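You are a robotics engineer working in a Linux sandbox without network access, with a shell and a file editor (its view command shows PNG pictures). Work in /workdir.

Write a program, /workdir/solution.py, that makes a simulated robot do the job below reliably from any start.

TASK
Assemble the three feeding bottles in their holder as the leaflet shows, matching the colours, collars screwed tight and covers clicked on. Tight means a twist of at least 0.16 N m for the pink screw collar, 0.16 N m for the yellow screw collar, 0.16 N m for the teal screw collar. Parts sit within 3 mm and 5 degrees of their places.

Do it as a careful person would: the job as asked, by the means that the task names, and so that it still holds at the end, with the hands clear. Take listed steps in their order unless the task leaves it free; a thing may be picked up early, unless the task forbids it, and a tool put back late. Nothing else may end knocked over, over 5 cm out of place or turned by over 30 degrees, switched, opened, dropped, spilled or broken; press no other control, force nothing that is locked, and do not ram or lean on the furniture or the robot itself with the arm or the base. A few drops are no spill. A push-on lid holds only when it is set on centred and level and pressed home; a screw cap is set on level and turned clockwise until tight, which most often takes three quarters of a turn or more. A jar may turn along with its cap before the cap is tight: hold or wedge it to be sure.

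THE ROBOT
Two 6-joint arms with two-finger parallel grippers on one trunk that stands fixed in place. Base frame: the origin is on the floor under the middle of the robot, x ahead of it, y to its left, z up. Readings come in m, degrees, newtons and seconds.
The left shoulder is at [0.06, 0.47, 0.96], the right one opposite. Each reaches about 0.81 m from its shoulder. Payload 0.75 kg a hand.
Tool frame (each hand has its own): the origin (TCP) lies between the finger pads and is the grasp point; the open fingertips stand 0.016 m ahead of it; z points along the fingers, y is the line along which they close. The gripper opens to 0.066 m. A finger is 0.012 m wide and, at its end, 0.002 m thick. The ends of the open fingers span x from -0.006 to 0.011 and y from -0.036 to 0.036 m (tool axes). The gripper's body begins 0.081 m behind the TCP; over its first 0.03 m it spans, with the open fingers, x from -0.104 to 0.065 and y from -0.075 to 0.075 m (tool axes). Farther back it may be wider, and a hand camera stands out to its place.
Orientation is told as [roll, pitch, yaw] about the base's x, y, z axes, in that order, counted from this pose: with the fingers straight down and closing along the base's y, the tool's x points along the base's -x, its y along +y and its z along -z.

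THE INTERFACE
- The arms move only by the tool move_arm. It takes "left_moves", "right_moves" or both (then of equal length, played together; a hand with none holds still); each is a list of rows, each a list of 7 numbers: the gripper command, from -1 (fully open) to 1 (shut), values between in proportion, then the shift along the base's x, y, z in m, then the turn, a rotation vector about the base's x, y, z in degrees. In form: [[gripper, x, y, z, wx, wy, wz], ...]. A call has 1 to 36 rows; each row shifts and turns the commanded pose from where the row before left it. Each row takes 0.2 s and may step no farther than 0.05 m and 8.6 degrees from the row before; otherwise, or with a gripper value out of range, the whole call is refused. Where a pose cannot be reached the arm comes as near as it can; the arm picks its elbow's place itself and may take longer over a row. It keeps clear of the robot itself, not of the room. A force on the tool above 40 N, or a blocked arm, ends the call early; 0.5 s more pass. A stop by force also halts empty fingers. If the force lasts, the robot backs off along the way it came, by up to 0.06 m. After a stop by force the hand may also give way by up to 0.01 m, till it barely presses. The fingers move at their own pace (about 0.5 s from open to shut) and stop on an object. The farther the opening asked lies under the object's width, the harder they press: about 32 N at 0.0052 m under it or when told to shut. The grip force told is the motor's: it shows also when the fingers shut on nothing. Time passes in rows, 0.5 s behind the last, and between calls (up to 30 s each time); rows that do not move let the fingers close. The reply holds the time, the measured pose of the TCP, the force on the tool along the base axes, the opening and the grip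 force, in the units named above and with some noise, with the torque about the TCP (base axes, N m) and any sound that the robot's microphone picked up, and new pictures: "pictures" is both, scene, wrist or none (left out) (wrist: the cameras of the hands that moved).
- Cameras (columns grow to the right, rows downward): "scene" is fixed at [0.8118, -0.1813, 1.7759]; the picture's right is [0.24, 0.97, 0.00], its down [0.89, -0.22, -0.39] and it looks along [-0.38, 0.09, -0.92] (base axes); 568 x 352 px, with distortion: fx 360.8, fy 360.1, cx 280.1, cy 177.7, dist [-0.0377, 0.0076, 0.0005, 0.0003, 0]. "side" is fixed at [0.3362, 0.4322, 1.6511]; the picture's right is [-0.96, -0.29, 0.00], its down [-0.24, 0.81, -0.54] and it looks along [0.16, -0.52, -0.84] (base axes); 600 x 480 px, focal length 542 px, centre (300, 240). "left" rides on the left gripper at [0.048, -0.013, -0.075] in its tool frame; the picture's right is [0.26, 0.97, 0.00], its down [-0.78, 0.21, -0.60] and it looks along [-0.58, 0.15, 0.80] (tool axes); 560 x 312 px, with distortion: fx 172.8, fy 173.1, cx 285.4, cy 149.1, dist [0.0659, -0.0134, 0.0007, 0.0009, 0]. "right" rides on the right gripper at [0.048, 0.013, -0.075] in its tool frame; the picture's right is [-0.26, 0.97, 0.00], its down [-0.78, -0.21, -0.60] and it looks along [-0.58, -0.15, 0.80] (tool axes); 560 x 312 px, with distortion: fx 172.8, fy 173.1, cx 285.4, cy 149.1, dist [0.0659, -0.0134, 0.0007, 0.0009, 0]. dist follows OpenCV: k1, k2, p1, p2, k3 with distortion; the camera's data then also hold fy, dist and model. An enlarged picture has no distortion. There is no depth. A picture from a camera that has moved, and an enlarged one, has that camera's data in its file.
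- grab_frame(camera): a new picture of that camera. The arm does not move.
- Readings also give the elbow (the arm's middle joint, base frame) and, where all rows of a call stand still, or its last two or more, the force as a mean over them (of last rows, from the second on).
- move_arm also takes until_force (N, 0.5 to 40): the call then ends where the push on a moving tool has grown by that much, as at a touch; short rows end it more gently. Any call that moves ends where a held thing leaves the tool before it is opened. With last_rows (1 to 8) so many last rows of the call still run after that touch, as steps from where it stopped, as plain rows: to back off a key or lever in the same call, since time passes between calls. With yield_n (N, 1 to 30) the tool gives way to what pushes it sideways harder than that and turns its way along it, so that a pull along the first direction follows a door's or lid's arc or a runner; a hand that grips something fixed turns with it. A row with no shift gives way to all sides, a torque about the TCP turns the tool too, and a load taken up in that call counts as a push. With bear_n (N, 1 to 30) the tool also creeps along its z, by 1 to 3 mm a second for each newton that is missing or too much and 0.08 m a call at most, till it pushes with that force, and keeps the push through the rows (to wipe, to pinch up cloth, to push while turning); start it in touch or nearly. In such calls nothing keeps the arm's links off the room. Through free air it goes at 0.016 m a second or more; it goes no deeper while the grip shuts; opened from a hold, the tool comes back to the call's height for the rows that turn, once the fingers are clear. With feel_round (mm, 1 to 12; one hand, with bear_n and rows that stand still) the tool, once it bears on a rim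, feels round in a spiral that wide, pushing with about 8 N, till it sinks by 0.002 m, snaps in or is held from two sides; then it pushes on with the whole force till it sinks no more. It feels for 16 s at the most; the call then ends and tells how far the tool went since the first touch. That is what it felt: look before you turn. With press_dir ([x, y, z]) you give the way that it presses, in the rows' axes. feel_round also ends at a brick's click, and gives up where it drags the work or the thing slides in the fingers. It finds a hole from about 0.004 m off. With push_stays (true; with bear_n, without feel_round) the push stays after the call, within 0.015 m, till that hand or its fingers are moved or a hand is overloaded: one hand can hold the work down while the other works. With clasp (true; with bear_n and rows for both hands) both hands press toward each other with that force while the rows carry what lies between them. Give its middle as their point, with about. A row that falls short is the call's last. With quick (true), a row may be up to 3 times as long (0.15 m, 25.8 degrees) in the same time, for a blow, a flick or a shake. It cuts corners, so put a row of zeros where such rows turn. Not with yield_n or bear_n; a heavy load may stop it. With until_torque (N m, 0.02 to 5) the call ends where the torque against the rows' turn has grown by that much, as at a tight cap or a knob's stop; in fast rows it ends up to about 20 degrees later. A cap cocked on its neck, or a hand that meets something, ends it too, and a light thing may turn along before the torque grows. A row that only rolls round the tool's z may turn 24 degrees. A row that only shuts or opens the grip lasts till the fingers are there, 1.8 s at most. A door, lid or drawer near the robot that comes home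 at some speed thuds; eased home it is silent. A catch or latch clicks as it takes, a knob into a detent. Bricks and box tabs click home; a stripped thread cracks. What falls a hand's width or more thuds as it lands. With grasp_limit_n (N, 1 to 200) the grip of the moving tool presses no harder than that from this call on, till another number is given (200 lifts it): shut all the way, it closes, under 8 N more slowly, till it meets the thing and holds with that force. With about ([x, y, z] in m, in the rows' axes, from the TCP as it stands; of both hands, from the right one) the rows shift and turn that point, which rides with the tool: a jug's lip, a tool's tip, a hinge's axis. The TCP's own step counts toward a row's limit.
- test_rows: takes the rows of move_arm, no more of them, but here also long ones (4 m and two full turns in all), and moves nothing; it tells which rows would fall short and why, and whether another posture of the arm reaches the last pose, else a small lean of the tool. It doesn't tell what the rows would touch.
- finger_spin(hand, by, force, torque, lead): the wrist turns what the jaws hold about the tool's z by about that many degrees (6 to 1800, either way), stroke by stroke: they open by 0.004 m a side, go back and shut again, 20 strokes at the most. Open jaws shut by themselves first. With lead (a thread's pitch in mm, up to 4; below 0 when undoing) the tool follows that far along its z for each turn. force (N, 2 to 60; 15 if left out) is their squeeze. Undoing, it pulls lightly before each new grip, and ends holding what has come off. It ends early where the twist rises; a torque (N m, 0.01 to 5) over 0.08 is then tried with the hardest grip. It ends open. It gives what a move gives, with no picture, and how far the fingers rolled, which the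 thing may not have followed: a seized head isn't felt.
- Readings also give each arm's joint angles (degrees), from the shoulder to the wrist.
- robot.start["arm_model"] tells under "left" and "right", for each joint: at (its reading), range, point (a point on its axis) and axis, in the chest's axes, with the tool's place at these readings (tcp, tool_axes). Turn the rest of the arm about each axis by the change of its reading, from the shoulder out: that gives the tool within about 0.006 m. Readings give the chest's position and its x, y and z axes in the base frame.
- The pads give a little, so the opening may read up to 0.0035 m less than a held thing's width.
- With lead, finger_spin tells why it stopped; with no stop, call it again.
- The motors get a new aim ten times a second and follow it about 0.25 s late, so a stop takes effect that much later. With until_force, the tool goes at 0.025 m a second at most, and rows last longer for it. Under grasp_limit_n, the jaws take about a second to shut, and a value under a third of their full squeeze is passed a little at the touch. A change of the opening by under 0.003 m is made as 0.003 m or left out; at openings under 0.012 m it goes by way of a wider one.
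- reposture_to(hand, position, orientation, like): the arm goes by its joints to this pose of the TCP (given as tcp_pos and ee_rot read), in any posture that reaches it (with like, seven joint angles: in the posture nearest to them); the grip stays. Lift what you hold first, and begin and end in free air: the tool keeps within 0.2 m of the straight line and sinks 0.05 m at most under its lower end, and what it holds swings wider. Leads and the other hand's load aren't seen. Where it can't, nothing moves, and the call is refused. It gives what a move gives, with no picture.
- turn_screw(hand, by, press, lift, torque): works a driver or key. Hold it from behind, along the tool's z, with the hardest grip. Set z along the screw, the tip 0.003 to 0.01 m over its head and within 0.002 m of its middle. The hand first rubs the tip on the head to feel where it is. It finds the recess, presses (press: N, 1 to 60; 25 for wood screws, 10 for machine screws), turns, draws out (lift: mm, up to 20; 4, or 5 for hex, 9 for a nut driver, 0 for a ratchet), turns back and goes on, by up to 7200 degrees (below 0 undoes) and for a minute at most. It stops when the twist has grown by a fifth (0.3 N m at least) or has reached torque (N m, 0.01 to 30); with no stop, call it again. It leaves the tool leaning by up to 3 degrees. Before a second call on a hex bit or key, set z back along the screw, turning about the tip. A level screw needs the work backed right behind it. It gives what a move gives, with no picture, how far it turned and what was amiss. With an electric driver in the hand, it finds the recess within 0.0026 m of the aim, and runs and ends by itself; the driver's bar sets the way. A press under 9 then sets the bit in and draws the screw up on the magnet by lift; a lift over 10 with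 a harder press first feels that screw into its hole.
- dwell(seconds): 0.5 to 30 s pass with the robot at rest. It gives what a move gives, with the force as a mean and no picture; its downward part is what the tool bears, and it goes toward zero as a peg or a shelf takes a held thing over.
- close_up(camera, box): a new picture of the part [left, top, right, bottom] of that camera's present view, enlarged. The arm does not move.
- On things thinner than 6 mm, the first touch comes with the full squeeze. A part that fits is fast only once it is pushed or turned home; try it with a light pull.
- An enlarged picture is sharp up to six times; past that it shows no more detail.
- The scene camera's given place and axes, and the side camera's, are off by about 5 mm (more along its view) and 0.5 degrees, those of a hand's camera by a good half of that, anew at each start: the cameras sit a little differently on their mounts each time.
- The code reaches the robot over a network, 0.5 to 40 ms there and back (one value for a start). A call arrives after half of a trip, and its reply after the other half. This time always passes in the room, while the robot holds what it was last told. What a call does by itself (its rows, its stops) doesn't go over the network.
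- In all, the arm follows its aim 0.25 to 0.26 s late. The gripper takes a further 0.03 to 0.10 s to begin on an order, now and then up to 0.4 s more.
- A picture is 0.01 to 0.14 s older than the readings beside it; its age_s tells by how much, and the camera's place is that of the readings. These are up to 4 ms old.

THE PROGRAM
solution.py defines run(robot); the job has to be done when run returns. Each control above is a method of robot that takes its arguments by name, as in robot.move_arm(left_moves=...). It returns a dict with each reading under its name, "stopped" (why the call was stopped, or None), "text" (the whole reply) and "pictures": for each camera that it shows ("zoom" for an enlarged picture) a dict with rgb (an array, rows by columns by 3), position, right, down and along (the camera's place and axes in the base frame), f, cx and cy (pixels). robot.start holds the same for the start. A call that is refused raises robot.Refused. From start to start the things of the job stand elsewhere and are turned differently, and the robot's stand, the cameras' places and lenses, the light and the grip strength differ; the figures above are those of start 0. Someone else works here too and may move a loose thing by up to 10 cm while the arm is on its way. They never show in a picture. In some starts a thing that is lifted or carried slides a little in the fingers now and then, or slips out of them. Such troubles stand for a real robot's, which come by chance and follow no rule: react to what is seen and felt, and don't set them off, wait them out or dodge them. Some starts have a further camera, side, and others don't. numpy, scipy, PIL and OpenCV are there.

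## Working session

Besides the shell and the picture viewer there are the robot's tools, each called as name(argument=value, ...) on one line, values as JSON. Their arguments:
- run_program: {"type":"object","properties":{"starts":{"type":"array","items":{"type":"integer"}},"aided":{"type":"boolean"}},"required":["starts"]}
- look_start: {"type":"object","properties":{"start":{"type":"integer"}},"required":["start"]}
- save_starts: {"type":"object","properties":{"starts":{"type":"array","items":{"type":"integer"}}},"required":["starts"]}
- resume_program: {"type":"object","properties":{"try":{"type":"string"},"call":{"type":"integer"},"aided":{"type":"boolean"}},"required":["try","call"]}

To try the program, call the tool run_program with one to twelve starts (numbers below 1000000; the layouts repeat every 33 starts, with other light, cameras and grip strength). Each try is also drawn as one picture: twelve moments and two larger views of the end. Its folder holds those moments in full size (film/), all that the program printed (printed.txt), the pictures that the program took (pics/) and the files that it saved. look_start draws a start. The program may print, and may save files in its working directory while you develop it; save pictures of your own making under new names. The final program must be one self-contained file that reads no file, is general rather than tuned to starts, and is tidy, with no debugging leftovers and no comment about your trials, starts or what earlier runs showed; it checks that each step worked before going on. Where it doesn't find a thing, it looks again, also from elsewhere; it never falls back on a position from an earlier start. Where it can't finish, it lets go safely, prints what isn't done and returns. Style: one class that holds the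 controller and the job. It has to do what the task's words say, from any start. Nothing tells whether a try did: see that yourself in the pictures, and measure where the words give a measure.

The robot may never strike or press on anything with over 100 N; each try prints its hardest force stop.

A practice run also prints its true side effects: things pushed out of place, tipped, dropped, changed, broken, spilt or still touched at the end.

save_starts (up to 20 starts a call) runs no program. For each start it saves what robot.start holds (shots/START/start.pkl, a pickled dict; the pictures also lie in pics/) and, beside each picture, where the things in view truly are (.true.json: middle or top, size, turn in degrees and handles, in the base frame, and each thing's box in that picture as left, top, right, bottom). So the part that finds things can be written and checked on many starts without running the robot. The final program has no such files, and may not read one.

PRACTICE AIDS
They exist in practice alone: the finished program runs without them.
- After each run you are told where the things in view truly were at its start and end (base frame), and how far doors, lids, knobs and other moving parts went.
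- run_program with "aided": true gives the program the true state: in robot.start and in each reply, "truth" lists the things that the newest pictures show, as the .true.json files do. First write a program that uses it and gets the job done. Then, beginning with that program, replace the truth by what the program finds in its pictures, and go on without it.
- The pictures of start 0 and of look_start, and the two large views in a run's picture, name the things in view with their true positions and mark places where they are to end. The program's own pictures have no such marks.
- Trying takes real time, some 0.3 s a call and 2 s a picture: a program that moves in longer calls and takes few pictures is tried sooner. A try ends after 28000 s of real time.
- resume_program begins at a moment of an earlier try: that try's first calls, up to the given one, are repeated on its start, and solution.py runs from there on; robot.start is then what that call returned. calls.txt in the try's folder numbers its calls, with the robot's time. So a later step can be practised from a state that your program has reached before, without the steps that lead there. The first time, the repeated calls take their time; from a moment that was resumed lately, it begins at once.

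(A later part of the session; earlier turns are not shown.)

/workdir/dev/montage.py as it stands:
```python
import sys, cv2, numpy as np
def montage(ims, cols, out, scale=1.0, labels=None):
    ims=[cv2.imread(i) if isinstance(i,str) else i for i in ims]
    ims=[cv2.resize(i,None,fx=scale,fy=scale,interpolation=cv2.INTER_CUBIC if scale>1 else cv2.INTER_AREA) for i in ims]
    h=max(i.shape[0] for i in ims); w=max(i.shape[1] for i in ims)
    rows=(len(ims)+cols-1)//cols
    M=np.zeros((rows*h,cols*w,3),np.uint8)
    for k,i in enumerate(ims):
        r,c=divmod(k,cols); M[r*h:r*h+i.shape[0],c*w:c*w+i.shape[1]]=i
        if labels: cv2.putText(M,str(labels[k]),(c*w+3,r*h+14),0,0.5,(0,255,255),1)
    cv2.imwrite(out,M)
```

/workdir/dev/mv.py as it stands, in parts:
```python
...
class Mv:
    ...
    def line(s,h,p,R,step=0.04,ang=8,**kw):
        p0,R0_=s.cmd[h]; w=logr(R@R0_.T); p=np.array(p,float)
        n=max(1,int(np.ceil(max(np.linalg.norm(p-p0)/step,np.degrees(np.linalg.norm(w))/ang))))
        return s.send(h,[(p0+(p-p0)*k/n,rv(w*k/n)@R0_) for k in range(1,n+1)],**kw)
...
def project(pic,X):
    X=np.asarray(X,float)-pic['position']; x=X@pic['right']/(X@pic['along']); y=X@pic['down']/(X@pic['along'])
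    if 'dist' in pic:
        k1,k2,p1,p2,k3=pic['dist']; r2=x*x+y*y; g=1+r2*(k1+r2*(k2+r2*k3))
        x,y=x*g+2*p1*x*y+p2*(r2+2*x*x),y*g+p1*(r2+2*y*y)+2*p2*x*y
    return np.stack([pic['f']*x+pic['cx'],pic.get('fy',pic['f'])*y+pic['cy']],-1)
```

View /workdir/dev/v/m1.png

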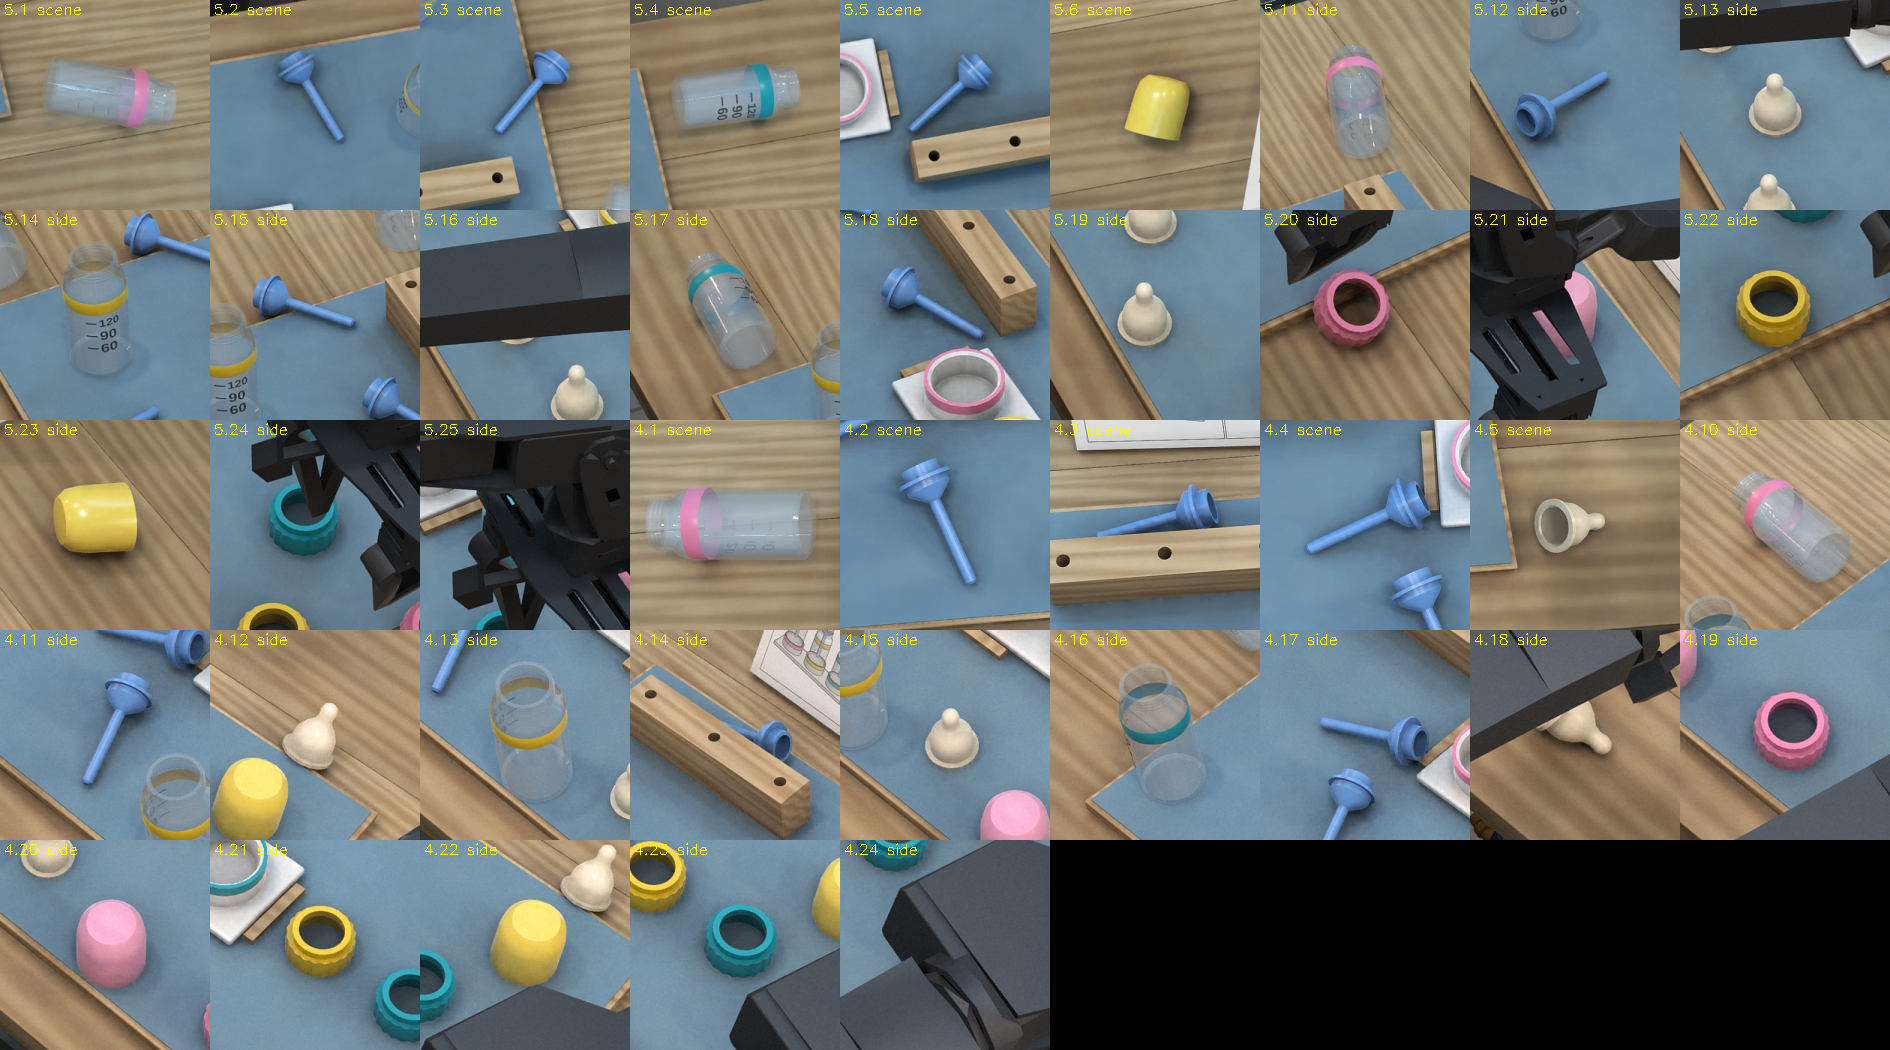

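View /workdir/dev/v/m2.png

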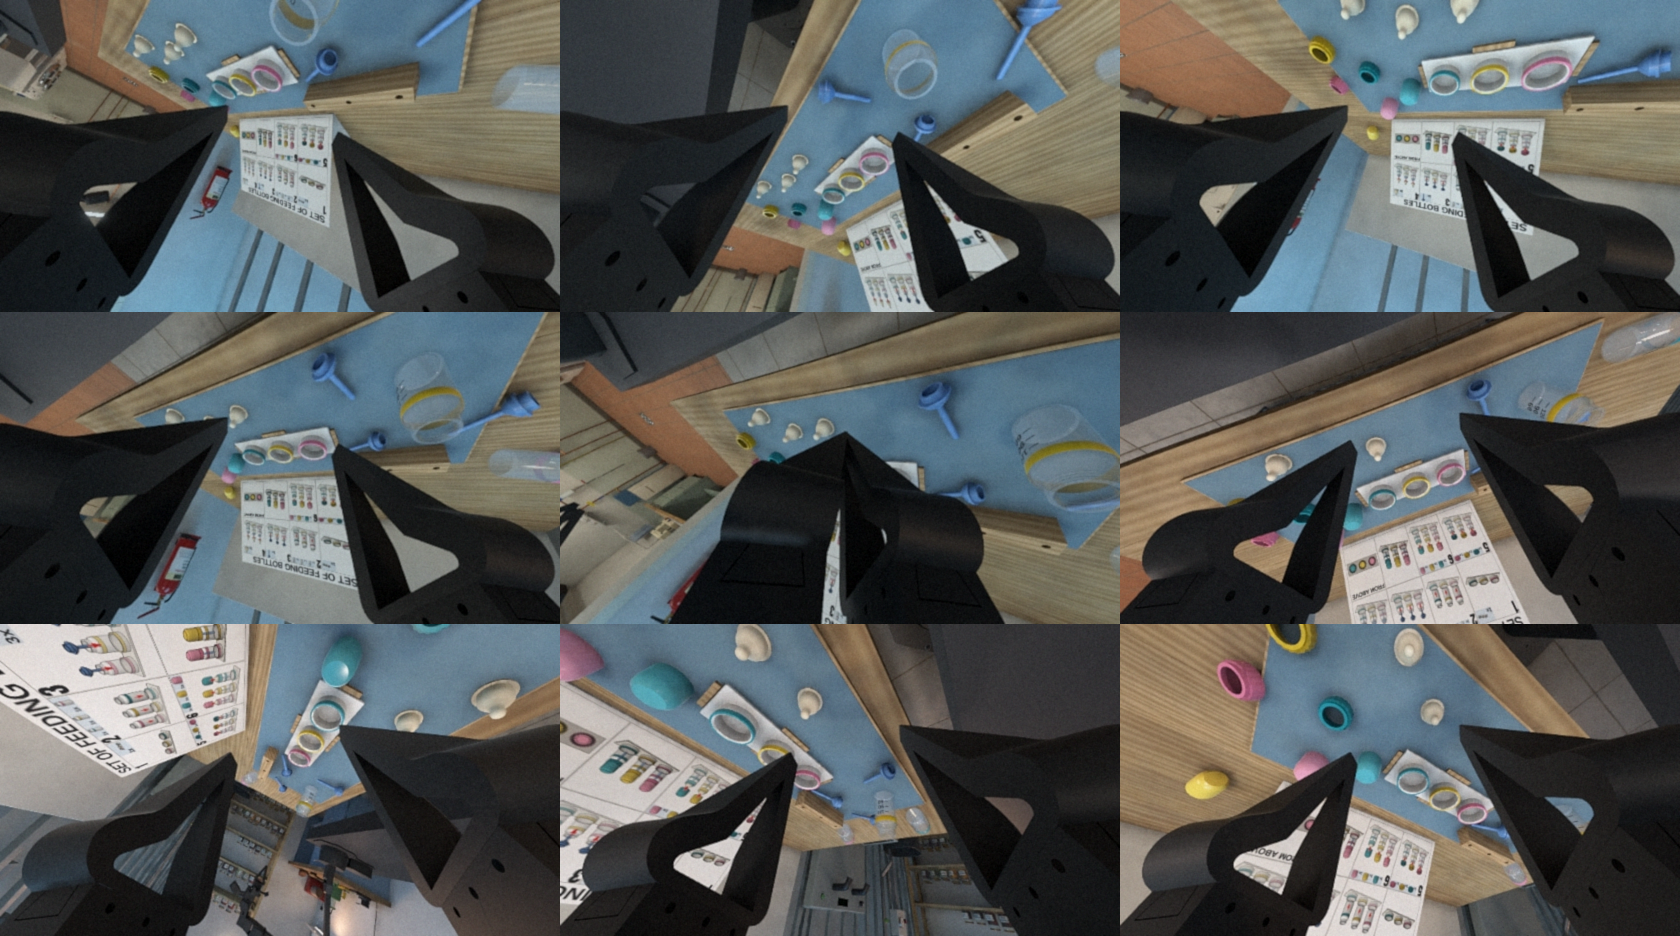

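```bash
cd /workdir/dev; cat > rect.py <<'E'
import numpy as np, cv2, json, pickle
from mv import project
def loadpic(f):
    d=json.load(open(f.replace('.png','.json'))); d={k:(np.array(v) if isinstance(v,list) else v) for k,v in d.items()}
    d['rgb']=cv2.imread(f)[:,:,::-1].copy(); return d
def rectify(pic,O,ex,ey,xr,yr,s,grid=10):
    u=np.arange(xr[0],xr[1],1/s); v=np.arange(yr[0],yr[1],1/s)
    X=np.array(O)+(u[None,:,None]*np.array(ex)+v[:,None,None]*np.array(ey))/1000
    m=project(pic,X).astype(np.float32)-0.5
    im=cv2.remap(np.ascontiguousarray(pic['rgb'][:,:,::-1]),m[...,0],m[...,1],cv2.INTER_CUBIC)
    ov=im.copy()
    for a in range(int(np.ceil(xr[0]/grid))*grid,int(xr[1]),grid):
        x=int((a-xr[0])*s); cv2.line(ov,(x,0),(x,im.shape[0]),(0,0,255),1); cv2.putText(im,str(a),(x+1,10),0,.35,(255,255,255))
    for a in range(int(np.ceil(yr[0]/grid))*grid,int(yr[1]),grid):
        y=int((a-yr[0])*s); cv2.line(ov,(0,y),(im.shape[1],y),(0,0,255),1); cv2.putText(im,str(a),(0,y-1),0,.35,(255,255,255))
    return cv2.addWeighted(im,.75,ov,.25,0)
E
python3 -c "
from rect import *
from montage import montage
P=lambda i: loadpic(f'../runs/003_start4/pics/{i:03d}_zoom.png')
a=rectify(P(6),[.56,-.095,.784],[0,-1,0],[-1,0,0],(-150,150),(-65,65),5)
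b=rectify(P(8),[.535,-.095,.794],[0,-1,0],[-1,0,0],(-350,-130),(-175,-65),5)
montage([a,b],1,'v/m1.png')
"
```

```text
(no output)
```

View /workdir/dev/v/m1.png

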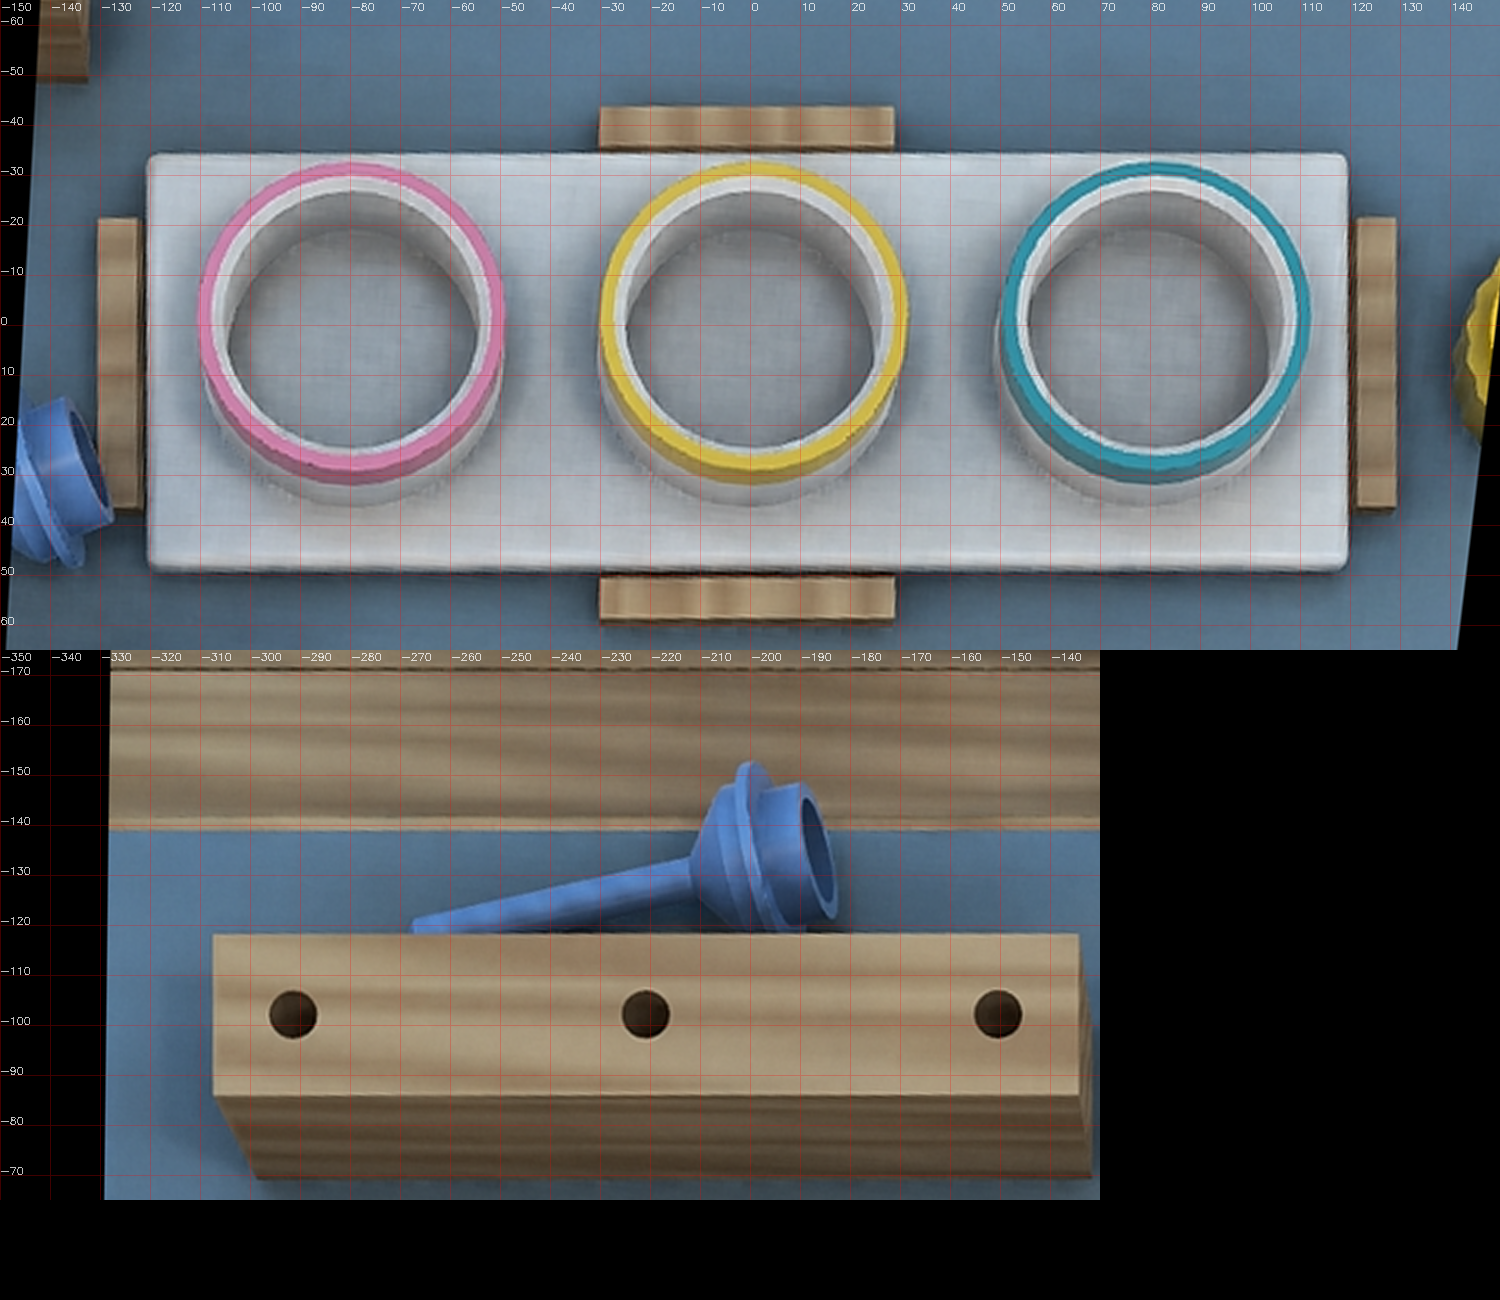

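```bash
cd /workdir/dev; python3 -c "
from rect import *
from montage import montage
L={st:pickle.load(open(f'../runs/005_start{st}/log.pkl','rb')) for st in (4,5)}
def side(st,i,k,az,tilt,hr,rr,s=7,off=(0,0,0)):
    sh=L[st][1][i]; t=L[st][2]['truth'][k]; c=np.array(t['centre'])+np.array(off)/1e3; pic=sh['pic']
    a=np.array([np.sin(np.radians(tilt))*np.cos(np.radians(az)),np.sin(np.radians(tilt))*np.sin(np.radians(az)),np.cos(np.radians(tilt))])
    v=pic['position']-c; n=np.cross(a,v); n/=np.linalg.norm(n)
    print(t['name'],np.degrees(np.arccos(a@v/np.linalg.norm(v))))
    return rectify(pic,c,a,n,hr,rr,s,5)
ims=[side(5,4,6,97,90,(-65,65),(-35,35)),side(4,2,1,15,79,(-65,65),(-35,35)),side(5,6,12,185,91,(-65,65),(-35,35)),side(5,13,2,0,0,(-65,65),(-35,35)),side(5,22,11,0,0,(-65,65),(-35,35)),side(4,5,8,-85,111,(-65,65),(-35,35))]
montage(ims,2,'v/m1.png')
"
```

```text
teal feeding bottle 107.51987062590959
blue vent tube 93.56821431621708
yellow teat cover 92.84255010949514
silicone teat 38.48359827262875
yellow screw collar 34.03642817763495
silicone teat 132.1749108497922
```

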